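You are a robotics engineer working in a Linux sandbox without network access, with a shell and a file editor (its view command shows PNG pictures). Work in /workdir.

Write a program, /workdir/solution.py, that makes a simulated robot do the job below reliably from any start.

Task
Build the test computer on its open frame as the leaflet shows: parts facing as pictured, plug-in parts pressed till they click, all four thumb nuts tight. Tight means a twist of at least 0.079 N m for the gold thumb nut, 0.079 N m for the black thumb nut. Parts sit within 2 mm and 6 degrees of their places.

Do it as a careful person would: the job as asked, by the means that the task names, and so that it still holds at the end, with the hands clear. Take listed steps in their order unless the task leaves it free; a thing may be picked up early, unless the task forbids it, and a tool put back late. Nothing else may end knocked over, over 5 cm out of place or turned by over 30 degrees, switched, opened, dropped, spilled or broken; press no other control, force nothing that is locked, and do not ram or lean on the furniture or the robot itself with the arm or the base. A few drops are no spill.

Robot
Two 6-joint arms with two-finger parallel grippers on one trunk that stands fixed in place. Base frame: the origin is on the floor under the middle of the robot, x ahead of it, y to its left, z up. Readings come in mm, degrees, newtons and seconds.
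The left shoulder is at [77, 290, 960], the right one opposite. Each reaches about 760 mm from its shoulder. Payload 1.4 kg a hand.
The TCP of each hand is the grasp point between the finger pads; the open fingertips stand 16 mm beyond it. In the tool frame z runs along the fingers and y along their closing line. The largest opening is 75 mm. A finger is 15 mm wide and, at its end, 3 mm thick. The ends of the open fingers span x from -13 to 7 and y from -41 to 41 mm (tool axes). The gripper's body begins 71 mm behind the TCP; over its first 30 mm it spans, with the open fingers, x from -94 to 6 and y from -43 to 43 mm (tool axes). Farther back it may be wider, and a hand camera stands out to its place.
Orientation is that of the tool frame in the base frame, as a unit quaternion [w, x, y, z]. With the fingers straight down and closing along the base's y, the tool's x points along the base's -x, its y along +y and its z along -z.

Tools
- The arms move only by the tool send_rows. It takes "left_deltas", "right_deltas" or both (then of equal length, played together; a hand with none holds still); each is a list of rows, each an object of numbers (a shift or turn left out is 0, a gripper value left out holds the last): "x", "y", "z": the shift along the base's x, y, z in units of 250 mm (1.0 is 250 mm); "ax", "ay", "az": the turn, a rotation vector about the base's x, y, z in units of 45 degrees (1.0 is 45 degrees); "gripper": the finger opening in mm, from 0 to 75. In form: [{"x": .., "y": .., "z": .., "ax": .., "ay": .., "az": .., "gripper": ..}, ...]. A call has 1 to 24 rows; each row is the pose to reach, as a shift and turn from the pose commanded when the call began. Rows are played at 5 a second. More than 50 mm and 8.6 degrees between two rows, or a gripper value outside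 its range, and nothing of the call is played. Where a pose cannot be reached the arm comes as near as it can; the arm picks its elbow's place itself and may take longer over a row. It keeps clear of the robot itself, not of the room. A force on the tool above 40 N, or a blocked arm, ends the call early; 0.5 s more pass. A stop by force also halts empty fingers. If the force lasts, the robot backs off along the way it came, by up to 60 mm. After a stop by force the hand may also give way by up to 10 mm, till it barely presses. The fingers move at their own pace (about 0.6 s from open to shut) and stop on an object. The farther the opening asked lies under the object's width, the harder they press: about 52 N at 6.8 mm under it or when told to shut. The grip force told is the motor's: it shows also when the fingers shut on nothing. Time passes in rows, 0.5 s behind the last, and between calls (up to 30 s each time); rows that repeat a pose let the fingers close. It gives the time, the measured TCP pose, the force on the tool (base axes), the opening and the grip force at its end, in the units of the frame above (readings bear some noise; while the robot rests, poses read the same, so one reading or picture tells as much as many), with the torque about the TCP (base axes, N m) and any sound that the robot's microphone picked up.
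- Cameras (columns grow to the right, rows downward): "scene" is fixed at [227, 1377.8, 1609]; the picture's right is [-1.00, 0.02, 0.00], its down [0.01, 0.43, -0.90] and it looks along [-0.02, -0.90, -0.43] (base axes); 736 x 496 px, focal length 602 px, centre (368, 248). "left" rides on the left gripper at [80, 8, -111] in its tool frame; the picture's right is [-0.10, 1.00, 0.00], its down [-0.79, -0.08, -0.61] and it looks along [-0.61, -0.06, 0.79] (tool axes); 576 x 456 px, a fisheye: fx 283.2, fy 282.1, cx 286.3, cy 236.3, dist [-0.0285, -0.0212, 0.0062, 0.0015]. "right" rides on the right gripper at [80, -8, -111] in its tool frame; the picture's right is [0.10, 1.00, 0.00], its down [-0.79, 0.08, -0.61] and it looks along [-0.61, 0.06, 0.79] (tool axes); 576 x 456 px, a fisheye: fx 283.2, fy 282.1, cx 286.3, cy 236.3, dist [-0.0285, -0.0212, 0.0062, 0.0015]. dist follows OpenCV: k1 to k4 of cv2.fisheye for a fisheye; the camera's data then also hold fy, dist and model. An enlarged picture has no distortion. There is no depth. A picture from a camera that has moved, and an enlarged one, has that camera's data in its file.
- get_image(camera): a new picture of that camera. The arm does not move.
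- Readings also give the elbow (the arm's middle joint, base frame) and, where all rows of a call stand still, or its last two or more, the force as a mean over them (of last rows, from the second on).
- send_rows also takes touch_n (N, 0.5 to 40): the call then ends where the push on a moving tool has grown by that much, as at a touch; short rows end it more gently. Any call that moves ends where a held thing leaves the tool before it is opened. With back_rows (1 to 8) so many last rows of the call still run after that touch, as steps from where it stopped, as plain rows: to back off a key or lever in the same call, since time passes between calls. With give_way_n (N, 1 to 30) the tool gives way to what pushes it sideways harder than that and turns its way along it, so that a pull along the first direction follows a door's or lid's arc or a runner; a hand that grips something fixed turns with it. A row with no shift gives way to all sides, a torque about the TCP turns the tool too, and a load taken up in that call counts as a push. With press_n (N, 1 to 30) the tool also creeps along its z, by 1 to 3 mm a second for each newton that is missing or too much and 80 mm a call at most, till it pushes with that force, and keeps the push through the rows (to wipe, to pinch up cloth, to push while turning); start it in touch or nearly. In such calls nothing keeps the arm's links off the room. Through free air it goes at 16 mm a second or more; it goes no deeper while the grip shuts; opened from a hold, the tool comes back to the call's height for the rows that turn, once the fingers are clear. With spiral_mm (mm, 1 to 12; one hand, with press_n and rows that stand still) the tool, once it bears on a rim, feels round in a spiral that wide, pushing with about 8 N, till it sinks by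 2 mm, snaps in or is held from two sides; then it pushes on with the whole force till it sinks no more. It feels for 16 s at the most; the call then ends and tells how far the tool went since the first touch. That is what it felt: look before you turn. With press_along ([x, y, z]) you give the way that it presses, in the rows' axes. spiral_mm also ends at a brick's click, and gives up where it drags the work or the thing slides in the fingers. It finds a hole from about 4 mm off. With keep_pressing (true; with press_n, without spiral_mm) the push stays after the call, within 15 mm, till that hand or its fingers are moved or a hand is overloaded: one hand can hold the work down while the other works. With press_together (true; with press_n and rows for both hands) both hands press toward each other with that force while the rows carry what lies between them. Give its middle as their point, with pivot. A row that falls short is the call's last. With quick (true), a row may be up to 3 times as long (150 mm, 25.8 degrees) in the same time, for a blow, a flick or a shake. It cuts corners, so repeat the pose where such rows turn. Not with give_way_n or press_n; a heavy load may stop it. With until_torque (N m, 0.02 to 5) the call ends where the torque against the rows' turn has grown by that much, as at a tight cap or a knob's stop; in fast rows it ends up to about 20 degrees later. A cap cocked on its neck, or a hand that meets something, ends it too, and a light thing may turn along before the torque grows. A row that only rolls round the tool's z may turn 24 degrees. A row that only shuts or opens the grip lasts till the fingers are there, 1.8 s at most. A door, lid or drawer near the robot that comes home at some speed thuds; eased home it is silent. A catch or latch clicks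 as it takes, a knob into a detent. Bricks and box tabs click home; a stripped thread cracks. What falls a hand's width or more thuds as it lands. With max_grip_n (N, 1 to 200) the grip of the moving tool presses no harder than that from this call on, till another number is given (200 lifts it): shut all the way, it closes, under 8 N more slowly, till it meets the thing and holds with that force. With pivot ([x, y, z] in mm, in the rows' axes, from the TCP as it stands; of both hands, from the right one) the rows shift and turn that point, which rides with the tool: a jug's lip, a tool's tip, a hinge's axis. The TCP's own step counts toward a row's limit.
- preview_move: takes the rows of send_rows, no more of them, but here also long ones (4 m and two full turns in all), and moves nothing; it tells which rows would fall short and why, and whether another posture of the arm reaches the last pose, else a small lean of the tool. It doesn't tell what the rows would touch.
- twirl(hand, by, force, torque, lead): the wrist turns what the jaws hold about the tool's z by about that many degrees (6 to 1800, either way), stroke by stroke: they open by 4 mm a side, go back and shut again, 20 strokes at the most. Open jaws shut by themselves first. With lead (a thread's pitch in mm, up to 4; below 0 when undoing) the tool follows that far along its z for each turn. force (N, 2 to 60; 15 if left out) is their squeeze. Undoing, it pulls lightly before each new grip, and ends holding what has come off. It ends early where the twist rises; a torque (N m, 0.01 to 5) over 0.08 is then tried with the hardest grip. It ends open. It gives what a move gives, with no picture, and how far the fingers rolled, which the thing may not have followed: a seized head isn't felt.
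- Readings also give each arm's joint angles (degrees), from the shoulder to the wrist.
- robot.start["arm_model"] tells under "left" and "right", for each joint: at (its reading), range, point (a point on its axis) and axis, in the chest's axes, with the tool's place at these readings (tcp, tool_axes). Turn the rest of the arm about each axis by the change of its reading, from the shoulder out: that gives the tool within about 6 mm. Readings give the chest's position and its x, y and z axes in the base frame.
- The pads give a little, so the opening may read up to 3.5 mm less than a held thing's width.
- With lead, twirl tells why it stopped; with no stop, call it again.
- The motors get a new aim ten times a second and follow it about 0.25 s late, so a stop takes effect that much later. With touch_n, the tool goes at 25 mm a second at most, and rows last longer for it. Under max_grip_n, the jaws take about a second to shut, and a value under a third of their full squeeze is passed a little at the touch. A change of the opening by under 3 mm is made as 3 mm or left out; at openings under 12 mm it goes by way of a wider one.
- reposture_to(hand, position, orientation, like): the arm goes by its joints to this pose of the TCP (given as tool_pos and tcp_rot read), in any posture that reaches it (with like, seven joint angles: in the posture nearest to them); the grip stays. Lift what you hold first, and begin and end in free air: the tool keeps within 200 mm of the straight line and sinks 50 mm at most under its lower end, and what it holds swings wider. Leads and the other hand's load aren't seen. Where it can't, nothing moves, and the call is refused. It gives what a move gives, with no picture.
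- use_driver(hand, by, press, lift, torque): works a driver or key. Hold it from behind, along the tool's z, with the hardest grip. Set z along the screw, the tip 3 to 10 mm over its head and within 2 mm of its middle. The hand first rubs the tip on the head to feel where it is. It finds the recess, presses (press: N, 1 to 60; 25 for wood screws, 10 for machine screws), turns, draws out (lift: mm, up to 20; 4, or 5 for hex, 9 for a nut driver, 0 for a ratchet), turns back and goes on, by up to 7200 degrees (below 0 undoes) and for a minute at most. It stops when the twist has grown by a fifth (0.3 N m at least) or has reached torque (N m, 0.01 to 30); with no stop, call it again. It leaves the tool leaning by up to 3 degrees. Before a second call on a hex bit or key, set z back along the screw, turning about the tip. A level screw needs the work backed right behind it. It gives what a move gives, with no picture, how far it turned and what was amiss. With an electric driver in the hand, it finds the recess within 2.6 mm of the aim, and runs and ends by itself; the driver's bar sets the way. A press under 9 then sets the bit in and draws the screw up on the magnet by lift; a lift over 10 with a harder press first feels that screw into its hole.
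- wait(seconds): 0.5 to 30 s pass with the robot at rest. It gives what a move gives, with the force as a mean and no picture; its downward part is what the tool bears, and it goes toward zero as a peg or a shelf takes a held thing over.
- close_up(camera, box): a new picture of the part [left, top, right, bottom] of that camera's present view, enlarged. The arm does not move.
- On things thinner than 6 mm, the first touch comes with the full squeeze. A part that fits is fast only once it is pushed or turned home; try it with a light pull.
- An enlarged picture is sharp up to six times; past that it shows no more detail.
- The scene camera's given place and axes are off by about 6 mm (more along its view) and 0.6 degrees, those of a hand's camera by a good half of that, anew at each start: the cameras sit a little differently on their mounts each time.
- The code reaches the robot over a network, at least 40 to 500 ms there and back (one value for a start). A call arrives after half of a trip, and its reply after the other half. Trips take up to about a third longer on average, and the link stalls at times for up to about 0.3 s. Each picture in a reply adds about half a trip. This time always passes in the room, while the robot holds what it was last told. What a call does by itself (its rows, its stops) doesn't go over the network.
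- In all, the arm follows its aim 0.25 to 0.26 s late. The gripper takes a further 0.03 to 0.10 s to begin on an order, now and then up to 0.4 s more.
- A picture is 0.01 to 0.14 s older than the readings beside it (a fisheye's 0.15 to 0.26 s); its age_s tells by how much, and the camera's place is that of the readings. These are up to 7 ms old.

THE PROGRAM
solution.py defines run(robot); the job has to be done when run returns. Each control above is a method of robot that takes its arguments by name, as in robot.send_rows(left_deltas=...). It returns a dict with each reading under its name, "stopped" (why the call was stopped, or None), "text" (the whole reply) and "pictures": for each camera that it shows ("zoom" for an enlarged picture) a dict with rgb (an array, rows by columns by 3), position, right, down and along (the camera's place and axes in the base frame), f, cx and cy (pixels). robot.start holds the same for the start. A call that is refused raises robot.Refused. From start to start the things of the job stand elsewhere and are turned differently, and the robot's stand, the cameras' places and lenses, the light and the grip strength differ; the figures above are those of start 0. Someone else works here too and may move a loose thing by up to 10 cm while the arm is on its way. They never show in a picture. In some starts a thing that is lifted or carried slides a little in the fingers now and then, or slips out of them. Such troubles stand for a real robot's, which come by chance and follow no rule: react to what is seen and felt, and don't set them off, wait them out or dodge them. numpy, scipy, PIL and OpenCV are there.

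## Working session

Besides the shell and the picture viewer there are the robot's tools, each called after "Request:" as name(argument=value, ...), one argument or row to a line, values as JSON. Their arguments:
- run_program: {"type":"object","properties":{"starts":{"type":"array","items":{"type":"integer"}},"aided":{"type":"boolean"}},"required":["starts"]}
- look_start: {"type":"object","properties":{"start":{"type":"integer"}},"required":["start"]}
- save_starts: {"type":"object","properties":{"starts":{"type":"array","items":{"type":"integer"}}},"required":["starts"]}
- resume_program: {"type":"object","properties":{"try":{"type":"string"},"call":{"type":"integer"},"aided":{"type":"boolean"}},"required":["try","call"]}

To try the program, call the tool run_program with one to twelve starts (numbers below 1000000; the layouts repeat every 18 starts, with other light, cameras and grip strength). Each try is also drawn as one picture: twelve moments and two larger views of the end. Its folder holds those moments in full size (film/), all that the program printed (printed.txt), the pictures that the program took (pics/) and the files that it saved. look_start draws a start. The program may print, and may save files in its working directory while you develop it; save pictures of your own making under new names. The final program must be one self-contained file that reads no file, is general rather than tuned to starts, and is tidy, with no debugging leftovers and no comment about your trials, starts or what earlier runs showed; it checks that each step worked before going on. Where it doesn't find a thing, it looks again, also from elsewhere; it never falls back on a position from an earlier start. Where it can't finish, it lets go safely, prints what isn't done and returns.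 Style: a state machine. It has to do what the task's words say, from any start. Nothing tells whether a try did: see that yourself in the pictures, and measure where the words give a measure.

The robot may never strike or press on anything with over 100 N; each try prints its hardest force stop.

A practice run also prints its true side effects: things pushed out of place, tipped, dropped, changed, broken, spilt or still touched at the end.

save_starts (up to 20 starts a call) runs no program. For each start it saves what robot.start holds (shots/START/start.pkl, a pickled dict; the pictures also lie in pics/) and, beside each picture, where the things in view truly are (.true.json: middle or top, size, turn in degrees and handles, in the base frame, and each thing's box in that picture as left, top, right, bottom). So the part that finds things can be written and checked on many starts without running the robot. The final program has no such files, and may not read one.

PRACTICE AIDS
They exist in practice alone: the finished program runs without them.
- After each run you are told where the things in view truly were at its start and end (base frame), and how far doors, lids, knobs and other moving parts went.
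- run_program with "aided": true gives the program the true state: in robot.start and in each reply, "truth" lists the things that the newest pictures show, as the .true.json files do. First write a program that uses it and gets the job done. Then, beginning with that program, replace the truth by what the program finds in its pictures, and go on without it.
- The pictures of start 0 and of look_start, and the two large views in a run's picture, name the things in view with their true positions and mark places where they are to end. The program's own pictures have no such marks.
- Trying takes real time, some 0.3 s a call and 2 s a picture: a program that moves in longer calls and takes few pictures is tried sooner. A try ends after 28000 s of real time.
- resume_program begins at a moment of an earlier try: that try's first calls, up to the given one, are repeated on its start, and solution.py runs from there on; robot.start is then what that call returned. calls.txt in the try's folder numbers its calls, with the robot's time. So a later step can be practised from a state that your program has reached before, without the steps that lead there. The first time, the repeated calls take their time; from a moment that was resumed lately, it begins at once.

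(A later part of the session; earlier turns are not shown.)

View /workdir/runs/063_start20/film.png

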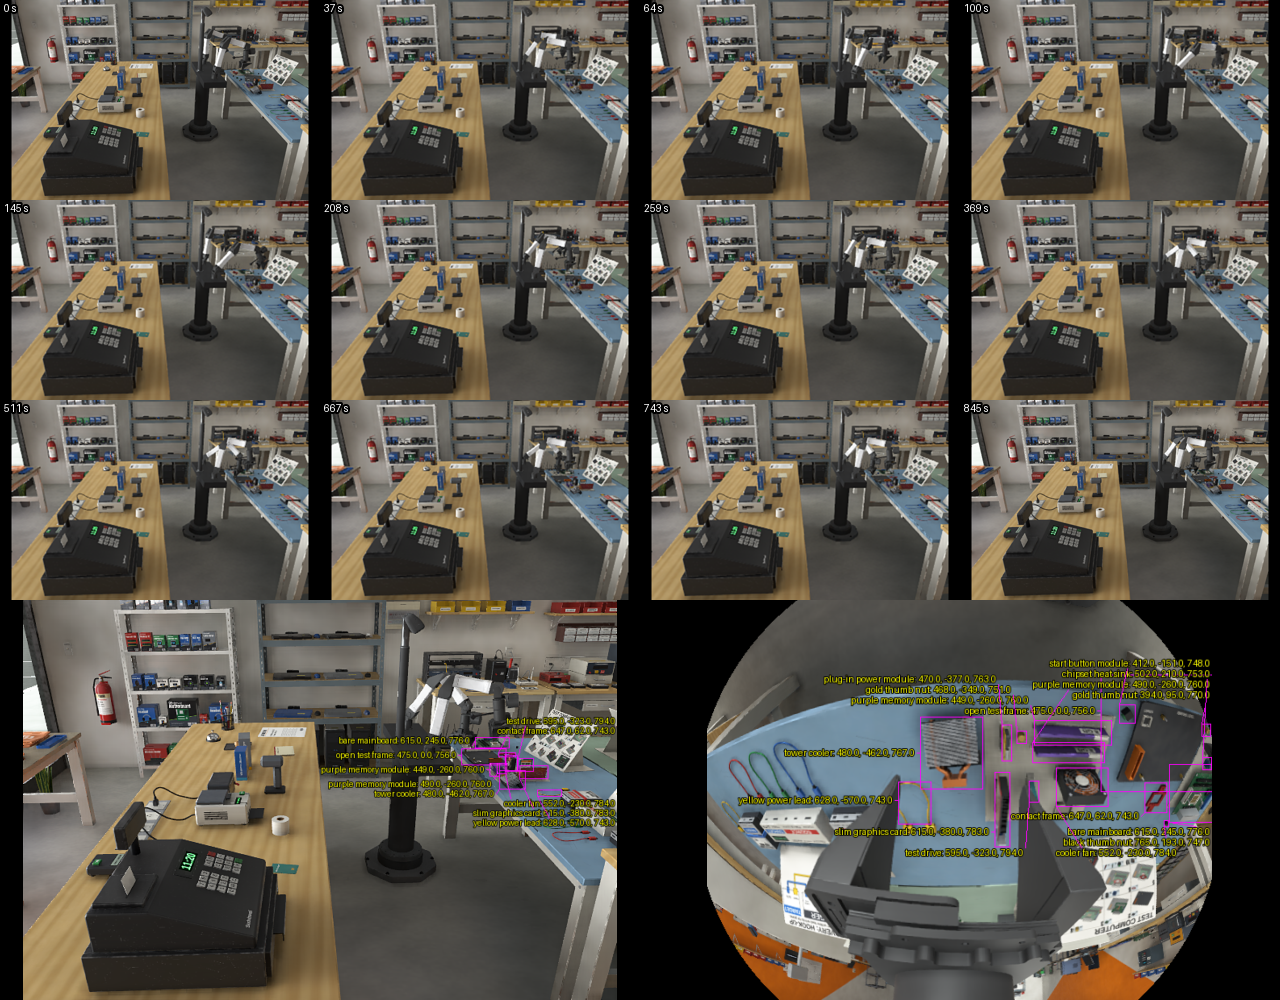

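```bash
cd /workdir; cat src/h_plan.py
```

```text
# ------------------------------------------------------------------ clearance

def sheet(corners, step):
    """Points spread over a quadrilateral."""
    a, b, c, d = np.array(corners, float)
    rows = np.linspace(0, 1, math.ceil(max(norm(d - a), norm(c - b)) / step) + 1)
    ends = [(a + share * (d - a), b + share * (c - b)) for share in rows]
    return np.vstack([np.linspace(first, last, math.ceil(norm(last - first) / step) + 1) for first, last in ends])


def skin(solid, step):
    """Points spread over the sides of a solid."""
    under, over = np.split(solid.corners, 2)
    sides = [(under[k - 1], under[k], over[k], over[k - 1]) for k in range(len(under))]
    points = np.vstack([sheet(side, step) for side in sides + ([under, over] if len(under) == 4 else [])])
    return points[spaced(points, range(len(points)), step / 2, len(points))]


class Glove:
    """Points on a shut hand, with the way each moves as it opens and the extra margin that it needs."""

    def __init__(self):
        groups = []
        for side in (1, -1):
            for k, (first, second) in enumerate(zip(FINGER_LEVELS, FINGER_LEVELS[1:])):
                for face in (2, 3):
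                    corners = [(x, side * ring[face], ring[0]) for ring, xs in ((first, (first[1], 6.6)), (second, (6.6, second[1])))
                               for x in xs]
                    groups.append((sheet(corners, 5.0 + 5 * k), side, k * (face - 2)))
            groups.append((sheet([(x, side * 25, z) for x, z in ((-94, -52), (7, -52), (7, -66), (-94, -66))], 14), side, 2))
        groups += [(skin(solid, 20.0), 0, 3) for solid in hand_body()]
        self.points = np.vstack([points for points, _, _ in groups])
        self.sides = np.concatenate([np.full(len(points), side) for points, side, _ in groups])
        self.extras = np.concatenate([np.full(len(points), extra) for points, _, extra in groups])
        self.few = np.unique(np.r_[ConvexHull(self.points + np.outer(self.sides, (0, 15, 0))).vertices])
        self.basis = np.c_[self.points, np.ones(len(self.points)), self.sides / 2].T.astype(np.float32)

    def at(self, tools, openings, chosen=slice(None)):
        frames = np.concatenate([tools[:, :3], tools[:, :3, 1:2] * openings[:, None, None]], 2, dtype=np.float32)
        basis = self.basis[:, chosen]
        return (frames.reshape(-1, 5) @ basis).reshape(len(tools), 3, basis.shape[1]).swapaxes(1, 2)


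GLOVE = Glove()


class Relief:
    """The heights of a scene on a millimetre grid, widened by growing margins."""

    CORNER, SIZE = np.array([150, -750]), np.array([850, 1500])
    WIDER, HIGHER = (1, 3, 5, 8, 12, 17), np.array([0.6, 1.0, 1.2, 4.0, 8.0, 12.0])
    GAPS = np.array([2.7, 4.7, 6.7])

    def __init__(self, things, base=None):
        self.plain = np.full(self.SIZE, BENCH_TOP - 200, np.float32) if base is None else base.plain.copy()
        for shape, frame in things:
            for solid in shape.solids:
                self.stamp(solid, frame)

    def maps(self):
        maps, heights = [], self.plain
        for step in range(1, self.WIDER[-1] + 1):
            heights = cv2.dilate(heights, cv2.getStructuringElement(cv2.MORPH_RECT if step % 2 else cv2.MORPH_CROSS, (3, 3)))
            if step in self.WIDER:
                maps.append(heights + np.float32(self.HIGHER[len(maps)]))
        return np.stack(maps)

    def stamp(self, solid, frame):
        corners = apply(frame, solid.corners)[:, :2] - self.CORNER
        low, high = (np.clip(limit, 0, self.SIZE).astype(int) for limit in (corners.min(0), corners.max(0) + 2))
        normals = solid.normals @ frame[:3, :3].T
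        offsets = solid.offsets + normals @ frame[:3, 3] + 0.5 * np.hypot(normals[:, 0], normals[:, 1])
        x, y = (np.arange(a, b) + corner for a, b, corner in zip(low, high, self.CORNER))
        rise = np.where(np.abs(normals[:, 2]) < 1e-5, 1e-5, normals[:, 2])
        bounds = (offsets - np.multiply.outer(x, normals[:, 0])[:, None] - np.multiply.outer(y, normals[:, 1])) / rise
        top, bottom = bounds[..., rise > 0].min(-1), bounds[..., rise < 0].max(-1)
        patch = self.plain[low[0]:high[0], low[1]:high[1]]
        np.maximum(patch, np.where(top >= bottom, top, -np.inf), out=patch)

    @classmethod
    def cells(cls, points):
        x, y = (np.clip(points[..., k] + float(0.5 - cls.CORNER[k]), 0, float(cls.SIZE[k] - 1)).astype(np.int32) for k in (0, 1))
        return x * int(cls.SIZE[1]) + y

    def spaces(self, low, high):
        """For each cell, the distance to the nearest one whose height over the bench lies outside a range."""
        inside = (self.plain > BENCH_TOP + low) & (self.plain < BENCH_TOP + high)
        return cv2.distanceTransform(inside.astype(np.uint8), cv2.DIST_L2, 5)

    def heights(self, points):
        return self.plain.take(self.cells(points))

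    def lowered(self, kind, frames, ray):
        """Poses moved along a ray until they touch the ground."""
        frames, points = frames.copy(), placed(frames, kind.skin)
        for way in (ray / ray[2], ray / ray[2], UP):
            shifts = np.outer((self.heights(points) - points[..., 2]).max(1), way)
            frames[:, :3, 3] += shifts
            points += shifts[:, None]
        return frames

    def clear(self, points, margins):
        layers = np.minimum(margins, len(self.WIDER) - 1).astype(np.int32) * self.plain.size
        return (points[..., 2] >= self.maps.take(self.cells(points) + layers)).all(-1)

    def under(self, motors):
        """Whether it stays below the wrist's housings."""
        points = motors[..., None, :] + np.array([(16, 0, -23), (-16, 0, -23), (0, 16, -23), (0, -16, -23)])
        return (points[..., 2] >= self.maps[-1].take(self.cells(points))).all((-1, -2))

    def room(self, tools, widths, grades=3):
        """For each hand pose, the widest of the finger gaps that is clear from above; -1 for none."""
        room, left = np.full(len(tools), -1), np.arange(len(tools))
        for grade, finger_gap in enumerate(self.GAPS[:grades]):
            for chosen in (GLOVE.few, slice(None)):
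                fits = [self.clear(GLOVE.at(tools[part], np.minimum(widths[part] + 2 * finger_gap, 75), chosen),
                                   GLOVE.extras[chosen] + grade) for part in np.array_split(left, len(left) // 300 + 1)]
                left = left[np.concatenate(fits)]
            room[left] = grade
        return room


# --------------------------------------------------------------------- grasps

STAND_OFF = 55.0


def backed(distance):
    """The step of a hand back along its fingers."""
    return pose((0, 0, -distance))


class Grasps:
    """Tool poses in a thing's own frame, with the widths that the fingers meet, a cost and the widest finger gap for each."""

    def __init__(self, frames, widths, costs, rooms=None):
        self.frames, self.widths, self.costs = np.array(frames), np.array(widths, float), np.array(costs, float)
        self.rooms = np.full(len(self.costs), 2) if rooms is None else np.array(rooms)

    def some(self, chosen):
        return Grasps(self.frames[chosen], self.widths[chosen], self.costs[chosen], self.rooms[chosen])


def grasps_at(pinch, kind):
    """Frame, width and cost of the ways to put the pads on two faces."""
    face, half = pinch.face, pinch.size / 2
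    pad = np.array([(x, z) for z in np.arange(0.5, 27, 1.0) for x in np.arange(6.1, -5.9 - 0.87 * z, -1.0)])
    anchors = [np.zeros(2)] + [sign * half * axis * 0.7 for axis in np.eye(2)[half > 26] for sign in (1, -1)]
    for anchor, angle in itertools.product(anchors, np.radians(np.arange(0, 360, 15))):
        way = np.array([math.sin(angle), -math.cos(angle)])
        behind = (half + np.sign(way) * anchor) / (np.abs(way) + 1e-9)
        entry = int(behind[1] <= behind[0])
        for bite, flip in itertools.product(pinch.bites, (1, -1)):
            axes = np.c_[np.cross(flip * pinch.across, way @ face), flip * pinch.across, way @ face]
            tip = anchor + way * ((bite - 6.3 * abs(way[1 - entry])) / abs(way[entry]) - behind[entry])
            touching = tip + np.outer(pad[:, 0], face @ axes[:, 0]) - np.outer(pad[:, 1], way)
            touching = touching[(np.abs(touching) <= half).all(1)]
            if bite < pinch.size[entry] + 3 and len(touching) >= 30:
                arm = norm(face @ (kind.centre - pinch.middle) - touching.mean(0))
                cost = (36 + 0.12 * arm * min(kind.weight, 4.0) + 0.5 * arm) / math.sqrt(min(len(touching), 300)) - 2.0
                yield pose(pinch.middle + (tip - TIP * way) @ face, axes), pinch.width, cost


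def own_rooms(shape, frames, widths):
    """For each grasp, the widest of the finger gaps with which the hand slips over a shape; -1 for none."""
    rooms = np.full(len(frames), -1)
    for grade, finger_gap in enumerate(Relief.GAPS):
        good = np.flatnonzero(rooms == grade - 1)
        for back in (0, 12, 26, 45):
            points = GLOVE.at(frames[good] @ backed(back), np.minimum(widths[good] + 2 * finger_gap, 75))
            owner, spot = np.nonzero(((points > shape.low - 8) & (points < shape.high + 8)).all(-1))
            touch = [shape.distance(points[owner[part], spot[part]]) < 0.4 + 2.0 * GLOVE.extras[spot[part]]
                     for part in np.array_split(np.arange(len(owner)), len(owner) // 5000 + 1)]
            good = np.delete(good, owner[np.concatenate(touch)])
        rooms[good] = grade
    return rooms


@functools.lru_cache(maxsize=None)
def grasps_of(kind):
    """The grasps that the hand can slip over the thing along its fingers."""
    grasps = Grasps(*zip(*(grasp for pinch in kind.pinches for grasp in grasps_at(pinch, kind))))
    grasps.rooms = own_rooms(kind.shape, grasps.frames, grasps.widths)
    return grasps.some(grasps.rooms >= 0)


def one_grasp(kind, frame, width):
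    return Grasps([frame], [width], [0.0], np.maximum(own_rooms(kind.shape, frame[None], np.array([width])), 0))


def crowding(grasps):
    """For all pairs of grasps, a cost for the two hands' closeness; infinite where they would meet."""
    grid, corner, step = hand_field()
    result, extras = np.zeros((len(grasps.frames),) * 2), GLOVE.extras[::3]
    points = GLOVE.at(grasps.frames, grasps.widths + 14, slice(None, None, 3))
    for k, (frame, width) in enumerate(zip(grasps.frames, grasps.widths)):
        local = apply(inverse(frame), points)
        local[..., 1] = np.abs(local[..., 1]) - (width / 2 + 7) * (local[..., 2] > -66)
        cells = np.clip(np.rint((local - corner) / step), 0, np.array(grid.shape) - 1).astype(int)
        spare = grid[tuple(np.moveaxis(cells, -1, 0))] - 7.0 - 3.0 * extras
        result[k] = np.where(spare.min(1) > 0, np.maximum(16.0 - spare[:, extras == 3].min(1), 0) / 5, np.inf)
    return result + result.T


@functools.lru_cache(maxsize=None)
def hand_field():
    """Distances from a shut hand on a grid."""
    corner, step = np.array([-140.0, -60.0, -240.0]), 4.0
    cells = np.stack(np.meshgrid(np.arange(72), np.arange(40), np.arange(76), indexing="ij"), -1)
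    shape = hand_shape(0.0)
    return np.array([shape.distance(corner + step * layer.reshape(-1, 3)) for layer in cells]).reshape(72, 40, 76), corner, step


# ---------------------------------------------------------------------- routes

SHALLOWER = np.array([0.0, 1.5, 3.0])


class Move:
    """What to do next with a thing: the arm, its grasp, the thing's pose and the opening to come or go with."""

    def __init__(self, action, arm, grasp, width, place, opening, cost, shift=None):
        self.action, self.arm, self.grasp, self.width = action, arm, grasp, width
        self.place, self.opening, self.cost, self.shift = place, opening, cost, shift


def towed(thing, point, shift, steps=6):
    """The poses of a thing on the bench while one of its points is moved along."""
    frames, frame, gyration = [], thing.pose, 0.57 * thing.shape.radius
    for k in range(steps):
        arm = (point + k * shift / steps - apply(frame, thing.kind.centre)) * (1, 1, 0)
        swing = math.degrees(np.cross(arm, shift / steps)[2] / (arm @ arm + gyration ** 2))
        frame = shifted(turned_about(frame, point + k * shift / steps, rz(swing)), shift / steps)
        frames.append(frame)
    return np.array(frames)


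def lies_flat(fan):
    return abs(fan.pose[2, 0]) > 0.7


def off_trunk(tools):
    """Whether the wrist and the camera keep away from the robot's body."""
    return (placed(tools, np.array([-WRIST_TO_TCP, (95.0, 0.0, -120.0)]))[..., 0] > (170, 200)).all(-1)


class Planner:
    """Finds the cheapest way to bring a thing to a goal, regrasping it on the bench or in the air where needed."""

    REGRASP, HANDOVER = 12.0, 10.0

    def __init__(self, scene):
        self.scene, self.arms = scene, scene.arms

    def reach_costs(self, arm, tools, relief):
        """How awkward tool poses are for an arm; infinite where it can't take them."""
        q = arm.calibration.roughly(tools)
        room = leeway(q)
        good = (room > 1.0) & off_trunk(tools)
        good[good] = relief.under(arm.chain.motors(tools[good], q[good]))
        return np.where(good, 16.0 / (np.maximum(room, 0) + 2.0) + (np.maximum(60.0 - q[..., 2], 0) / 14) ** 2, np.inf)

    def standing_costs(self, grasps, places, relief, upright=1.0, care=1.0, steep=0.4):
        """Cost and finger room for each place, arm and grasp, for a thing that is taken or left from above."""
        tools = places[:, None] @ grasps.frames
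        costs = np.full((len(places), 2, len(grasps.frames)), np.inf)
        where = np.nonzero(tools[..., 2, 2] < -steep)
        tools = tools[where]
        above = tools.copy()
        above[:, 2, 3] += 25.0
        spare = np.array([arm.calibration.leeway(above) for arm in self.arms])
        reach = np.where(spare > -2, [self.reach_costs(arm, tools, relief) for arm in self.arms] + 0.4 * np.maximum(4 - spare, 0), np.inf)
        room = np.full(len(tools), -1)
        useful = np.isfinite(reach).any(0)
        room[useful] = np.minimum(relief.room(tools[useful], grasps.widths[where[1]][useful]), grasps.rooms[where[1]][useful])
        tilt = np.degrees(np.arccos(-np.maximum(tools[:, 2, 2], -1)))
        costs[where[0], :, where[1]] = (care * reach + np.array([2.5, 0.8, 0.0, np.inf])[room] + upright * (tilt / 35) ** 2
                                        + (upright - 1) * (tilt / 35) ** 4).T
        rooms = np.zeros((len(places), len(grasps.frames)), int)
        rooms[where] = room
        return costs, rooms

    def taking_costs(self, grasps, places, relief, whole):
        """The same for a hand that comes and goes along its fingers. whole: the scene with the thing itself."""
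        costs, rooms = self.standing_costs(grasps, places, relief, steep=0.12)
        place, index = np.nonzero(np.isfinite(costs).any(1))
        tools = places[place] @ grasps.frames[index] @ backed(STAND_OFF)
        free = (whole.room(tools, grasps.widths[index] + 2 * Relief.GAPS[rooms[place, index]], 1) >= 0) & off_trunk(tools)
< truncated lines 292-334 >
...her, a cost for the closeness of their cameras and wrist motors."""
        bulges = [np.concatenate([placed(tools, arm.calibration.mount[None, :3, 3]),
                                  arm.chain.motors(tools, arm.calibration.roughly(tools))[:, :2]], axis=1).reshape(-1, 3)
                  for arm, tools in ((self.arms[side], own), (self.arms[1 - side], others))]
        apart = cdist(*bulges).reshape(len(own), 3, len(others), 3).min((1, 3))
        return np.where(apart > 60.0, np.maximum(80.0 - apart, 0.0) / 5, np.inf)

    def plan(self, thing, goal, shunned=()):
        """The next move for a thing on the bench or in a hand, or None."""
        grasps = grasps_of(thing.kind)
        if thing.hand is None:
            thing.square_up()
            start, rooms = self.taking_costs(grasps, self.scene.grounded(thing)[None], self.scene.relief(thing), self.scene.relief())
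            start = start[0] + grasps.costs + self.penalties(grasps, shunned)
        else:
            held = [one_grasp(thing.kind, inverse(thing.local) @ backed(back), thing.width) for back in SHALLOWER]
            grasps = Grasps(*(np.concatenate([getattr(each, field) for each in (*held, grasps)]) for field in vars(grasps)))
            grasps.costs[:len(held)] = np.inf
            start = np.full((2, len(grasps.frames)), np.inf)
            start[self.arms.index(thing.hand), :len(held)] = SHALLOWER ** 2
        if not np.isfinite(start).any():
            return None
        stations = [("deliver", *goal.options(self, thing, grasps))]
        ahead = {"deliver": stations[0][2]}
        if (start + ahead["deliver"].min(0, initial=np.inf)).min() > start.min() + goal.good_enough:
            stations += self.detours(thing, grasps, start, ahead, shunned)
        totals = [ahead[action] + start for action, *_ in stations]
        choice = int(np.argmin([total.min(initial=np.inf) for total in totals]))
        if not np.isfinite(totals[choice]).any():
            return None
        action, places, _, leaving = stations[choice]
        place, side, index = np.unravel_index(totals[choice].argmin(), totals[choice].shape)
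        cost, width = totals[choice].min(), grasps.widths[index]
        if thing.hand is None:
            return Move("pick", self.arms[side], grasps.frames[index], width, thing.pose, width + 2 * Relief.GAPS[rooms[0, index]], cost)
        if action == "hand_over":
            index = leaving[place, side, index]
            width = grasps.widths[index]
            return Move(action, self.arms[1 - side], grasps.frames[index], width, places[place], width + 16, cost)
        return Move(action, self.arms[side], grasps.frames[index], width, places[place], width + 2 * Relief.GAPS[leaving[place, index]], cost)

    def penalties(self, grasps, shunned):
        """Makes grasps dearer that are like ones that have failed."""
        result = np.zeros((2, len(grasps.frames)))
        for arm, frame in shunned:
            near = np.linalg.norm(grasps.frames[:, :3, 3] - frame[:3, 3], axis=1) < 12
            result[self.arms.index(arm)] += 3.0 * (near & (np.einsum("kij,ij->k", grasps.frames[:, :3, :3], frame[:3, :3]) > 2.9))
        return result

    def detours(self, thing, grasps, start, ahead, shunned):
        """Adds the costs to the goal by way of the bench and of the other hand."""
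        kind, relief = thing.kind, self.scene.relief(thing)
        taking = grasps.costs + self.penalties(grasps, shunned)
        firm, leaning = kind.stands
        spots = self.bench_places(kind, relief, firm + leaning)
        standing, rooms = self.taking_costs(grasps, spots, relief, relief)
        after = np.arange(len(spots)).reshape(-1, len(firm + leaning), 8)
        after[:, len(firm):] = after[:, :1]
        meetings = self.air_places(kind)
        holding = self.air_costs(grasps, meetings, relief) if kind.shape.radius > 25 else np.zeros((0, 2, len(grasps.frames)))
        partners = np.zeros(holding.shape, int)
        crowded = crowding(grasps) if len(holding) else None
        value = ahead["deliver"].min(0, initial=np.inf)
        for _ in range(4):
            ahead["put_down"] = standing + (standing + taking + value).min((1, 2), keepdims=True)[after.ravel()] + self.REGRASP
            ahead["hand_over"] = np.full(holding.shape, np.inf)
            for place, side in itertools.product(range(len(holding)), (0, 1)):
                onward = holding[place, 1 - side] + taking[1 - side] + value[1 - side]
                givers, takers = np.flatnonzero(np.isfinite(holding[place, side])), np.flatnonzero(np.isfinite(onward))
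                if len(givers) and len(takers):
                    pairs = crowded[np.ix_(givers, takers)] + onward[takers]
                    pairs += self.jostling(side, meetings[place] @ grasps.frames[givers], meetings[place] @ grasps.frames[takers])
                    ahead["hand_over"][place, side, givers] = holding[place, side, givers] + pairs.min(1) + self.HANDOVER
                    partners[place, side, givers] = takers[pairs.argmin(1)]
            value = np.min([costs.min(0, initial=np.inf) for costs in ahead.values()], axis=0)
            if np.isfinite(start + value).any():
                break
        return [("put_down", spots, standing, rooms), ("hand_over", meetings, holding, partners)]

    def prod(self, thing, place, attempt):
        """For pressing on top of a part that stands in a place: the arm, its pose on the part, the opening and the point of touch."""
        size, crown = np.ptp(thing.shape.corners, axis=0)[:2], thing.kind.crown
        along, across = np.eye(3)[np.argsort(-size)]
        touches, points = [], []
        tilts = [np.eye(3), *(turn(axis * angle) for axis in (along, across) for angle in range(-40, 41, 5) if angle)]
        for tilt, closing in itertools.product(tilts, (along, -along, across, -across)):
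            axes = tilt @ np.c_[np.cross(closing, -UP), closing, -UP]
            touching = SHUT_TIPS[SHUT_TIPS @ axes[2] < (SHUT_TIPS @ axes[2]).min() + 0.1]
            spread = size.max() > 40 and abs(axes[:, 1] @ along) > 0.999
            narrowing = (size.min() < 20 < size.max() / 2) * (12.5 - np.ptp(touching @ axes.T @ across))
            points.append(crown - 0.45 * narrowing * np.sign(crown @ across) * across)
            touches.append((pose(points[-1] - axes @ touching.mean(0), axes), 0.35 * size.max() * spread,
                            narrowing * (0.2 + 0.1 * norm(crown[:2]))))
        touches, met = Grasps(*zip(*touches)), shifted(place, apply(thing.pose - place, crown))
        costs = self.standing_costs(touches, raised(met, 5.0)[None], self.scene.relief(), 3.0)[0][0] + touches.costs
        if not np.isfinite(costs).any():
            raise Trouble(f"the top of the {thing.name} is out of reach")
        for side, index in np.argwhere(np.isfinite(costs)):
            arm, frame = self.arms[side], touches.frames[index]
            strength = arm.strength(arm.calibration.exact(place @ frame), apply(inverse(frame), points[index]))
            costs[side, index] += max((36.0 + 4 * attempt) / strength - 1.0, 0.0) * 9.0 * (1 + attempt)
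        side, index = np.unravel_index(costs.argmin(), costs.shape)
        return self.arms[side], touches.frames[index], touches.widths[index], points[index]

    def vantage(self, arm, thing, point, axis):
        """The way to a pose from which an idle hand's camera sees a point of a thing about along an axis, or None."""
        holder, mount, lens, relief = self.arms[arm is self.arms[0]], arm.calibration.mount, arm.lens, self.scene.relief()
        hands = [hand_axes(yaw, pitch) for yaw in range(-150, 151, 15) for pitch in (-5, 10, 25)]
        tools = np.array([pose(point - axes @ apply(mount, (0, 0, far)), axes) for axes in hands for far in (240, 290, 340)])
        eyes, points = tools @ mount, GLOVE.at(tools, np.full(len(tools), 75.0))
        costs = self.reach_costs(arm, tools, relief) + np.linalg.norm(eyes[:, :3, 3] - point, axis=1) / 100
        costs -= 8 * np.abs(eyes[:, :3, 2] @ axis)
        apart = (placed(tools, -WRIST_TO_TCP[None])[:, 0, 1] - apply(holder.tool, -WRIST_TO_TCP)[1]) * arm.chain.mirror
        costs[(apart < 115) | (eyes[:, 0, 3] < 230) | ~relief.clear(points, np.full(points.shape[1], 5))] = np.inf
        postures = (holder.goal + holder.yielding(holder.goal, -25.0 * UP, np.zeros(3)), holder.goal,
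                    within_range(holder.calibration.exact(raised(holder.tool, 80.0))))
        busy = np.vstack([holder.chain.bones(q) for q in postures])
        for k in np.flatnonzero(np.isfinite(costs)):
            costs[k] += np.inf if cdist(busy, arm.chain.bones(arm.calibration.roughly(tools[k]))).min() < 122.0 else 0.0
        rated = []
        for k in np.argsort(costs)[:min(np.isfinite(costs).sum(), 30)]:
            if min(hand_shape(75.0).distance(apply(inverse(raised(holder.tool, up)), points[k, ::2])).min() for up in (-25, 25, 75)) > 20:
                lens.eye = eyes[k]
                rated.append((costs[k] - 8 * self.scene.exposure(lens, thing), k))
        for _, k in sorted(rated)[:3]:
            with contextlib.suppress(Trouble):
                return self.way(arm, arm.calibration.exact(tools[k]))

    # ---- drawing the frame nearer

    def berth(self):
        """Where the frame is handiest: between the trays, near the bench's edge, toward the left arm."""
        bench, frame = self.scene.bench.pose, self.scene.computer.pose
        square = rz(wrap(heading(bench) - heading(frame), 90)) @ frame[:3, :3]
        reach = np.abs(self.scene.computer.kind.shape.corners @ (bench[:3, :3].T @ square).T).max(0)
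        x = max(BENCH_X[0] + reach[0] + 6.0, apply(inverse(bench), (430, 0, 0))[0])
        right, left = RACK_AT[1] + 120 + reach[1], -104 - reach[1]
        return pose(apply(bench, (x, max(left - 18.0, (left + right) / 2), 0)), square)

    @staticmethod
    def remoteness(frame, berth):
        away = (frame - berth)[:2, 3]
        return math.hypot(away[0], 0.6 * away[1]) + 1.2 * max(gap(frame, berth)[1] - 3.0, 0.0)

    def lane(self, berth, margin):
        """A block over the ground that the frame covers on its way."""
        corners = np.vstack([apply(frame, self.scene.computer.kind.shape.corners) for frame in (self.scene.computer.pose, berth)])
        corners = np.vstack([corners[:, :2] + margin * rz(angle)[:2, 0] for angle in range(0, 360, 45)])
        return Shape([prism(corners[ConvexHull(corners).vertices], (BENCH_TOP - 10, BENCH_TOP + 200), None, sharp=False)])

    def reserved(self):
        """The strip beside the rack, if a flat fan is yet to be tipped up there."""
        strip = Shape([box((-130, 130), (-250, -100), (0, 100), None, pose(RACK_AT), sharp=False)])
        return [(strip, self.scene.bench.pose) for fan in self.scene.named("fan") if fan.local is not None and lies_flat(fan)]

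    def pull(self, berth):
        """The pull at a stud that brings the frame nearest to its berth, or None."""
        computer, relief = self.scene.computer, self.scene.relief(self.scene.computer)
        rim = sheet([(-103, -123, 0), (103, -123, 0), (103, 123, 0), (-103, 123, 0)], 4.0)
        feet = oblong((-94, 94), (-112, 112), 0)
        grasps = grasps_of(computer.kind)
        standing, _ = self.standing_costs(grasps, computer.pose[None], self.scene.relief())

        def distance(frame):
            return self.remoteness(frame, berth)

        pulls = []
        for stud, length, angle in itertools.product(STUDS, (15, 25, 35, 50, 65), range(0, 360, 15)):
            shift = length * rz(angle)[:, 0]
            frames = towed(computer, apply(computer.pose, (*stud, 0)), shift)
            if (distance(frames[-1]) < distance(computer.pose) - 6 and relief.heights(placed(frames[1:], rim)).max() < BENCH_TOP + 1
                    and relief.heights(placed(frames, feet)).min() > BENCH_TOP - 1):
                own = np.linalg.norm(grasps.frames[:, :2, 3] - stud, axis=1) < 40
                ends = np.array([shifted(tool, shift) for tool in computer.pose @ grasps.frames])
                costs = standing[0] + grasps.costs + [np.where(own, self.reach_costs(arm, ends, relief), np.inf) for arm in self.arms]
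                side, k = np.unravel_index(costs.argmin(), costs.shape)
                cost = distance(frames[-1]) + costs.min()
                pulls.append(Move("draw", self.arms[side], grasps.frames[k], grasps.widths[k], frames[-1], 22.0, cost, shift))
        return min((move for move in pulls if np.isfinite(move.cost)), key=lambda move: move.cost, default=None)

    # ---- ways through the air

    def lifted(self, arm, q, height, aside):
        """Joint positions on the way up to a height, as far as the joints allow, and out from beside the other hand."""
        tool = arm.calibration.tool(Posture(q, np.zeros(6)))
        near = gap(tool, self.arms[arm is self.arms[0]].tool)[0] < 220
        shift = np.array([0.0, near * aside * arm.chain.mirror, max(height - tool[2, 3], 0.0)])
        return [q] if norm(shift) < 2 else [q, *arm.line(tool, shifted(tool, shift))]

    def passes(self, arm, first, last, relief):
        """Whether the hand and its load get from one posture to another with room to spare."""
        count = math.ceil(np.abs(last - first).max() / 1.5) + 1
        path = np.linspace(first, last, count + 1)
        tools = np.array([arm.calibration.tool(Posture(q, np.zeros(6))) for q in path])
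        points = GLOVE.at(tools, np.full(len(tools), arm.opening))
        if arm.load is not None:
            points = np.concatenate([points, placed(tools @ arm.load.local, arm.load.kind.skin)], axis=1)
        if not (relief.clear(points, np.full(points.shape[1], 5)) & relief.under(arm.chain.motors(tools, path))).all():
            return False
        other = self.arms[arm is self.arms[0]]
        obstacles = [(hand_shape(75.0), other.tool)] + ([(other.load.shape, other.load.pose)] if other.load else [])
        for shape, frame in obstacles:
            local = apply(inverse(frame), points[:, ::2].reshape(-1, 3))
            local = local[np.linalg.norm(local - shape.middle, axis=1) < shape.radius + 12]
            if len(local) and shape.distance(local).min() < 6.0:
                return False
        return True

    def way(self, arm, q):
        """Joint positions that lead to q: up, across and down."""
        relief = self.scene.relief()
        for aside, height in itertools.product((0, 60, 130), BENCH_TOP + np.r_[40:160:20, 160:330:35]):
            rise, fall = self.lifted(arm, arm.goal, height, aside), self.lifted(arm, q, height, aside)
            for between in ([], [arm.resting]):
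                stops = [rise[-1], *between, fall[-1]]
                if (not between or height > BENCH_TOP + 220) and all(self.passes(arm, a, b, relief) for a, b in zip(stops, stops[1:])):
                    return rise[1:] + between + fall[::-1]
        raise Trouble(f"no free way for the {arm.side} arm")
```

```bash
cd /workdir; grep -nE "checkpoint|^pull|^choose|Trouble" runs/063_start20/printed.txt | cut -c1-170 | sed -n 12,70p; cat dev/ck.py; sed -n 795,850p runs/063_start21/calls.txt >/dev/null; awk '/checkpoint 7[89][0-9] deliver fan/{p=1} /accept fan/{p=0} p' runs/063_start21/printed.txt | grep -vE " meas " | cut -c1-170
```

```text
209:== checkpoint 129 search None t=184 real=197
215:== checkpoint 133 search None t=192 real=204
224:== checkpoint 139 search None t=199 real=212
231:== checkpoint 143 arrange None t=208 real=218
232:choose black nut pick left 1.95 26.9 [-0. -0. -1.] [407.33 130.28 740.04]
233:== checkpoint 143 pick black nut t=208 real=222
242:== checkpoint 154 arrange black nut t=238 real=243
243:choose black nut deliver left 0.35 26.9 [ 0.  0. -1.] [430.   400.   740.02]
244:== checkpoint 154 deliver black nut t=238 real=244
245:== checkpoint 154 put_down black nut t=238 real=244
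247:== checkpoint 161 arrange black nut t=257 real=261
248:choose heat sink pick left 2.84 33.4 [-0.05 -0.26 -0.97] [458.87 -10.85 739.99]
249:== checkpoint 161 pick heat sink t=257 real=262
254:== checkpoint 170 arrange heat sink t=276 real=276
255:choose heat sink deliver left 0.84 33.4 [ 0.    0.26 -0.97] [510. 400. 740.]
256:== checkpoint 170 deliver heat sink t=276 real=276
257:== checkpoint 170 put_down heat sink t=276 real=276
259:== checkpoint 178 arrange heat sink t=298 real=294
260:choose gold nut pick right 3.74 26.9 [ 0.17  0.19 -0.97] [431.28 -46.4  740.07]
261:== checkpoint 178 pick gold nut t=298 real=295
268:== checkpoint 189 arrange gold nut t=325 real=314
269:choose gold nut deliver right 1.7 22.9 [ 0.    0.26 -0.97] [ 470.   -330.    744.02]
270:== checkpoint 189 deliver gold nut t=325 real=315
271:== checkpoint 189 put_down gold nut t=325 real=315
273:== checkpoint 197 arrange gold nut t=345 real=336
274:choose button pick left 8.44 29.4 [ 0.1  -0.24 -0.97] [427.98  60.15 747.99]
275:== checkpoint 197 pick button t=345 real=336
282:== checkpoint 209 arrange button t=373 real=355
283:choose button deliver left 6.94 29.4 [ 0.26  0.   -0.97] [539.45 400.   748.  ]
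284:== checkpoint 209 deliver button t=373 real=356
285:== checkpoint 209 put_down button t=373 real=356
287:== checkpoint 217 arrange button t=394 real=372
288:pull (146.78605740075932, 16.824875561427152) left [-45.96 -45.96   0.  ] [-85.25 -53.81  30.11]
289:== checkpoint 217 draw button t=394 real=373
298:== checkpoint 233 arrange button t=427 real=400
299:pull (103.50210273310489, 12.154289702704112) left [-56.29  32.5    0.  ] [-85.25  93.81  30.11]
300:== checkpoint 233 draw button t=427 real=400
308:== checkpoint 248 arrange button t=460 real=424
309:pull (46.91342175660298, 6.339314173267935) right [-35.36 -35.36   0.  ] [-78.  -58.   29.1]
310:== checkpoint 248 draw button t=460 real=425
317:== checkpoint 263 arrange button t=494 real=451
318:pull (42.46129121787878, 4.3950171302265195) left [-10.61  10.61   0.  ] [-78.   98.   29.1]
319:== checkpoint 263 draw button t=494 real=452
326:== checkpoint 277 arrange button t=526 real=475
327:pull (31.16267373776882, 2.9848411988425068) left [ 0. 35.  0.] [ 70.75 102.19  30.11]
328:== checkpoint 277 draw button t=526 real=475
335:== checkpoint 290 arrange button t=554 real=496
336:choose mainboard
337:== checkpoint 290 coax mainboard t=554 real=497
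338:== checkpoint 290 make_room mainboard t=554 real=497
339:== checkpoint 290 pick button t=554 real=497
345:choose button deliver left 7.5 29.4 [ 0.35 -0.35 -0.87] [ 402.54 -122.54  748.  ]
346:== checkpoint 299 deliver button t=574 real=512
347:== checkpoint 299 put_down button t=574 real=512
350:choose mainboard
351:== checkpoint 308 coax mainboard t=597 real=530
352:== checkpoint 308 make_room mainboard t=597 real=530
353:== checkpoint 308 pick contact frame t=597 real=531
358:choose contact frame deliver left 6.38 59.4 [ 0.71 -0.   -0.71] [650.    80.   740.03]
# offline checkpoint loading: exec(open('dev/ck.py').read()); job=ck('037',171)
import glob,sys,pickle
exec(''.join(open(f).read() for f in sorted(glob.glob('/workdir/src/*.py'))))
exec(open('/workdir/dev/trace.py').read()); exec(open('/workdir/dev/harness.py').read()); TR['dir']='/tmp'
class _R: start={}; Refused=type('Refused',(Exception,),{})
def ck(run,call): return restore(_R(),run,call)[1]
exec(open('/workdir/dev/tools.py').read())
import json
def loadpic(run,name):
    d=json.load(open('/workdir/runs/%s/pics/%s.json'%(run,name))); d['rgb']=np.array(Image.open('/workdir/runs/%s/pics/%s.png'%(run,name)).convert('RGB')); return d
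def pics(run): return sorted((os.path.basename(f)[:-5] for f in glob.glob('/workdir/runs/%s/pics/*.json'%run) if 'true' not in f),key=lambda n:int(n.split('_')[0]))
== checkpoint 793 deliver fan t=1912 real=2265
hover [-0.54 -1.02] 22.74 22.84 [-0.11  0.25 -0.02 -0.11 -0.19 -0.07]
hover [ 0.48 -0.23] 22.06 22.31 [-0.11  0.03  0.24 -0.19 -0.18  0.  ]
lower [ 0.52 -0.66] [16.6 16.8] [ 0.   0.8 -1.2] 
   #801 send_rows ['heard: pop'] None []
bear 4.0 [-1.92 -0.51] [11.65 11.92] [ 0.1  1.  -0.6] heard: pop
lower [ 0.89 -0.03] [8.91 9.15] [ 0.6 -0.1  0. ] 
== checkpoint 805 check fan t=1941 real=2299
inspect [0.25 0.15] 3.09 4.65
== checkpoint 807 press fan t=1942 real=2302
press 14.0 -11.42 [-11.4    1.61  -3.05] [ 0.5   3.11 -0.01] [ 0.3 -0.7 11.8] 
== checkpoint 817 check fan t=1967 real=2331
inspect [-0.17  0.09] 3.34 3.56
== checkpoint 819 press fan t=1968 real=2334
swinging [-0.03 -0.28  0.48 -0.36 -0.06 -0.04]
press 14.0 -7.86 [-7.85  1.01 -2.46] [ 0.26  2.06 -0.01] [-0.4  0.6 11.4] 
== checkpoint 830 check fan t=1991 real=2359
inspect [0.03 0.07] 3.97 4.1
== checkpoint 832 examine fan t=1993 real=2362
blades -0.85 0.92 1.2580309 [ 0.77  0.09 -0.11  0.23]
== checkpoint 835 press fan t=2000 real=2368
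swinging [-0.02 -0.34  0.53 -0.37 -0.08 -0.03]
press 14.0 -7.29 [-7.27  1.2  -1.92] [ 0.28  1.82 -0.03] [-1.1 -0.1 10.8] 
   #845 send_rows ['heard: snap'] None []
press 21.0 -10.07 [-10.07   1.18  -5.77] [0.33 2.83 0.  ] [-1.8 -0.4 19.6] heard: snap
== checkpoint 847 check fan t=2027 real=2400
inspect [-0.4  -0.14] 1.21 1.34
```

```bash
cd /workdir; ls runs/063_start21 | grep -vE "^(m[0-9]+|ck)" ; sed -n 795,805p runs/063_start21/calls.txt | cut -c1-250; grep -l "heard: pop" runs/*/printed.txt; grep -n "heard" runs/063_start21/printed.txt | grep "#" | cut -c1-120
```

```text
calls.txt
film
film.png
pics
printed.txt
solution.py
795 1920.7 s send_rows
796 1921.0 s close_up
797 1924.8 s send_rows
798 1925.1 s close_up
799 1928.5 s send_rows
800 1930.6 s send_rows
801 1932.6 s send_rows
802 1935.0 s send_rows
803 1936.6 s send_rows
804 1938.0 s send_rows
805 1940.8 s send_rows
runs/043_start4/printed.txt
runs/049_start23/printed.txt
runs/063_start21/printed.txt
327:   #370 send_rows ['heard: snap'] None []
492:   #554 send_rows ['heard: snap'] stopped in row 2 (left hand): the force on the tool passed its limit at 40 N (the 
542:   #608 send_rows ['heard: snap'] None []
610:   #668 send_rows ['heard: snap'] None []
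660:   #730 send_rows ['heard: snap'] None []
714:   #801 send_rows ['heard: pop'] None []
746:   #845 send_rows ['heard: snap'] None []
832:   #970 send_rows ['heard: snap'] None []
863:   #998 send_rows ['heard: snap'] None []
943:   #1101 send_rows ['heard: snap'] stopped in row 3 (left hand): the force on the tool passed its limit at 40 N (the
```

```bash
cd /workdir; sed -n 290,336p src/h_plan.py; sed -n 1,114p src/d_parts.py
```

```text
        tools = places[place] @ grasps.frames[index] @ backed(STAND_OFF)
        free = (whole.room(tools, grasps.widths[index] + 2 * Relief.GAPS[rooms[place, index]], 1) >= 0) & off_trunk(tools)
        costs[place, :, index] += np.where([free & (arm.calibration.leeway(tools) > 0) for arm in self.arms], 0.0, np.inf).T
        return costs, rooms

    def free_spots(self, relief, radius, banned=None):
        """Bare places on the mat and the trays with room for a thing: some near each arm and some near both."""
        heights = relief.plain if banned is None else np.maximum(relief.plain, banned.plain)
        space = sum(cv2.distanceTransform((np.abs(heights - floor) < 1.0).astype(np.uint8), cv2.DIST_L2, 5)[::10, ::10]
                    for floor in (BENCH_TOP, BENCH_TOP + 4.0))
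        inland = relief.spaces(-1.0, np.inf)[::10, ::10]
        cells = np.argwhere((space > radius + 10) & (inland > radius + 24))
        points = np.c_[cells * 10 + Relief.CORNER, heights[::10, ::10][tuple(cells.T)]]
        distances = [np.linalg.norm(points[:, :2] - arm.chain.base[:2], axis=1) for arm in self.arms]
        roominess = (3.0 * np.minimum(space - radius, 35) + 1.5 * np.minimum(inland - radius, 130))[tuple(cells.T)]
        chosen = [spaced(points, np.argsort(1.5 * np.abs(distance - 380) - roominess + 0.25 * np.abs(points[:, 1])), 60.0, count)
                  for distance, count in zip([*distances, np.maximum(*distances)], (4, 4, 3))]
        return points[np.unique(np.concatenate(chosen)).astype(int)]

    def bench_places(self, kind, relief, rests, banned=None):
        spots = self.free_spots(relief, 0.8 * kind.shape.radius, banned)
        return np.array([pose(spot, rz(yaw)) @ rest for spot in spots for rest in rests for yaw in range(0, 360, 45)]).reshape(-1, 4, 4)

    def air_places(self, kind):
        count = 400
        random = np.random.default_rng(1)
        places = np.tile(np.eye(4), (count, 1, 1))
        places[:, :3, :3] = Rotation.random(count, random_state=1).as_matrix()
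        middles = random.uniform((370, -50, 935), (470, 50, 965), (count, 3))
        places[:, :3, 3] = middles - places[:, :3, :3] @ kind.shape.middle
        return places

    def air_costs(self, grasps, places, relief):
        """Cost for each place, arm and grasp of holding a thing in the air with the hand on its own side."""
        tools = places[:, None] @ grasps.frames
        costs = np.full((len(places), 2, len(grasps.frames)), np.inf)
        for k, arm in enumerate(self.arms):
            where = np.nonzero((tools[..., 2, 2] < -0.15) & (arm.chain.mirror * tools[..., 1, 2] < -0.1))
            back = tools[where] @ backed(STAND_OFF)
            costs[where[0], k, where[1]] = np.where((arm.calibration.leeway(back) > 3) & off_trunk(back),
                                                    self.reach_costs(arm, tools[where], relief) + 1.0 + back[:, 2, 2], np.inf)
        return costs

    def jostling(self, side, own, others):
        """For all pairs of poses of one hand and of the other, a cost for the closeness of their cameras and wrist motors."""
        bulges = [np.concatenate([placed(tools, arm.calibration.mount[None, :3, 3]),
                                  arm.chain.motors(tools, arm.calibration.roughly(tools))[:, :2]], axis=1).reshape(-1, 3)


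# --------------------------------------------------------------------- kinds

class Pinch:
    """Two opposite faces for the fingers: their middle, the direction across them and their measures."""

    def __init__(self, middle, across, width, length, height, bites=(7.0, 13.0, 22.0), up=UP):
        self.middle, self.across, self.width = np.array(middle, float), np.array(across, float), width
        self.face = np.array([np.cross(up, across), up], float)
        self.size, self.bites = np.array([length, height], float), bites


class Mark:
    """A telling colour of a shape, where it is and about how much of it shows."""

    def __init__(self, shape, colour):
        marked = [solid for solid in shape.solids if np.abs(solid.colour - colour).max() < 25]
        areas = np.array([ConvexHull(solid.corners).area for solid in marked])
        self.colour, self.patch = colour, min(areas.sum() / 4, 1.5 * shape.radius ** 2)
        self.at = marked[areas.argmax()].corners.mean(0) if areas.max() > 0.4 * areas.sum() else shape.middle


class Kind:
    """A sort of thing: its shape, telling colours, weight in newtons, how often it repeats round z and where to press it."""

    def __init__(self, shape, colours, weight, pinches=(), repeats=1, centre=None, rests=None, crown=(0, 0), bored=False):
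        self.shape, self.weight, self.pinches, self.repeats, self.bored = shape, weight, pinches, repeats, bored
        self.marks = [Mark(shape, colour) for colour in np.reshape(colours, (-1, 3)).astype(float)]
        self.centre = shape.middle if centre is None else np.array(centre, float)
        self.rests = rests or self.find_rests()
        above = np.array([(*crown, 150.0)]) + [(x, y, 0) for x in (-3, 0, 3) for y in (-3, 0, 3)]
        self.crown = np.array([*crown, 150 - min(150, *(shape.cast(point, -UP[None])[0][0] for point in above))])

    def skin(self):
        """Points on its outside, for checking that it is carried clear."""
        hull = ConvexHull(self.shape.corners)
        sides = self.shape.corners[np.vstack([hull.simplices[:, :2], hull.simplices[:, 1:], hull.simplices[:, ::2]])]
        points = np.vstack([self.shape.corners[hull.vertices], points_along(sides, 6.0)[0]])
        return points[spaced(points, range(len(points)), 9.0, 400)]

    def stands(self):
        """The poses in which it may be left. A small thing may also be left leaning, to fall onto its foot."""
        turns = [pose(axes=rz(angle)) for angle in range(0, 360, 360 // min(self.repeats, 4))]
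        stands = [rest @ each for rest in self.rests for each in ([pose()] if rest[2, 2] > 0.99 else turns) if rest[2, 2] > -0.9]
        leaning = [pose(axes=turn(21.0 * rz(angle)[:, 0])) for angle in range(0, 360, 90) if self.shape.radius < 20]
        return stands, [raised(frame, -apply(frame, self.shape.corners)[:, 2].min()) for frame in leaning]

    def find_rests(self):
        """The poses in which it lies firmly on a level top, upright ones first."""
        hull = ConvexHull(self.shape.corners)
        rests, seen = [], []
        for plane in sorted(hull.equations, key=lambda plane: plane[2]):
            down = plane[:3]
            key = np.r_[down[2], math.hypot(*down[:2]) * np.exp(1j * self.repeats * math.atan2(down[1], down[0]))]
            if any(np.abs(key - other).max() < 0.1 for other in seen):
                continue
            hinge = np.cross(down, -UP) if abs(down[2]) < 0.9999 else np.array([1.0, 0.0, 0.0])
            rest = pose(axes=turn(unit(hinge) * math.degrees(math.acos(np.clip(-down[2], -1, 1)))))
            centre, corners = apply(rest, self.centre), apply(rest, self.shape.corners)
            floor = corners[:, 2].min()
            foot = cv2.convexHull(corners[corners[:, 2] < floor + 0.1, :2].astype(np.float32))
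            if cv2.pointPolygonTest(foot, tuple(centre[:2]), True) > 0.09 * (centre[2] - floor):
                seen.append(key)
                rests.append(shifted(rest, (-centre[0], -centre[1], -floor)))
        return rests


ALONG_X, ALONG_Y = (1, 0, 0), (0, 1, 0)


def square_pinches(width, zs):
    return [Pinch((0, 0, sum(zs) / 2), across, width, width, zs[1] - zs[0]) for across in (ALONG_X, ALONG_Y)]


def nut_kind(colour):
    pinches = [Pinch((0, 0, 6.8), rz(angle)[:, 0], 13.5, 13.5, 13.5, (7.0, 10.0)) for angle in range(0, 180, 15)]
    return Kind(nut_model(colour), colour, 0.1, pinches, 16, bored=True)


def catalogue():
    spacers = [Pinch((x, y, PLATE_TOP + 5), rz(angle)[:, 0], 8.5, 9, 10, (7.5,)) for x, y in STUDS for angle in (0, 60, 120)]
    cooler = [Pinch((0, 0, 70.6), ALONG_X, 35.8, 79.8, 70.3), *square_pinches(37, (0, 13)),
              *(Pinch((0, y, 70.6), UP, 70.3, 50, 35.8, (9.0, 13.0), ALONG_X) for y in (-6, 0, 6)),
              *(Pinch((x, side * 41.8, 39), ALONG_Y, 3, 26, 14, (10.0, 12.0)) for x in (-28, -30, -32) for side in (1, -1))]
    card = [Pinch((-11, 7.5, 41), ALONG_Y, 16.7, 109, 50), Pinch((-11, 8.3, 41.1), UP, 49.8, 50, 15, (11.0,), ALONG_Y),
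            Pinch((0, 0, 34), UP, 68, 50, 3.4, (6.2,), ALONG_Y)]
    processor = [*(Pinch((0, 0, 2.3), across, 40, 26, 4.7, (4.0,)) for across in (ALONG_X, ALONG_Y)),
                 Pinch((0, 0, 2.35), UP, 4.7, 37, 37, (11.0,), ALONG_X)]
    contact_frame = [Pinch((0, 0, 3.5), ALONG_X, 54, 50, 7, (6.0, 8.0)),
                     *(Pinch((0, side * 45, 3.5), ALONG_X, 18, 12, 7, (6.0, 8.0)) for side in (1, -1)),
                     *(Pinch((side * 23, 0, 3.5), UP, 7, 50, 8, (9.0,), ALONG_X) for side in (1, -1))]
    return {
        "frame": Kind(frame_model(), (60, 61, 61), 24.0, spacers),
        "mainboard": Kind(board_model(), GREEN, 3.4, [Pinch((-53.5, 0, 3.5), ALONG_X, 27.3, 50, 7, (6.0,))], centre=(15, 0, 5)),
        "gold nut": nut_kind(GOLD),
        "black nut": nut_kind(BLACK),
        "processor": Kind(processor_model(), (SILVER, GREEN, SCARLET), 0.3, processor),
        "contact frame": Kind(contact_frame_model(), RED, 0.3, contact_frame, 2),
        "heat sink": Kind(heat_sink_model(), (34, 57, 96), 0.1, square_pinches(20, (0, 17.9)), 4, (0, 0, 7)),
        "power module": Kind(power_model(), ((175, 148, 50), GREY), 0.3, [Pinch((-8, 0.2, 24), ALONG_Y, 8.1, 30, 25),
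                                                                          Pinch((0, 0, 5.5), ALONG_X, 50, 8, 11, (6.5,))]),
        "memory": Kind(memory_model(), (94, 72, 140), 0.3, [Pinch((0, 0, 20), ALONG_X, 7, 129, 24),
                                                            Pinch((0, 0, 16.4), UP, 32.8, 50, 6.8, (5.8,), ALONG_X)]),
        "cooler": Kind(cooler_model(), (COPPER, BLACK), 2.5, cooler, centre=(-3, 0, 52)),
        "fan": Kind(fan_model(), (46, 48, 48), 0.8, [Pinch((0, 0, 0), ALONG_X, 25, 80, 80)],
                    rests=[*(pose((0, 0, 40), rx(roll)) for roll in (0, 90, -90, 180)), *(pose((0, 0, 12.5), ry(tilt)) for tilt in (90, -90))]),
        "button": Kind(button_model(), BLACK, 0.1, square_pinches(16, (0.8, 17.1)), 4),
        "drive": Kind(drive_model(), (70, 126, 130), 0.6, [Pinch((0, 0, 50), ALONG_Y, 7, 70, 100),
                                                           Pinch((0, 0, 40), ALONG_X, 70, 7, 50, (6.0,))]),
        "card": Kind(card_model(), ((128, 60, 62), BLACK), 1.5, card, crown=(0, 9.5)),
    }
```

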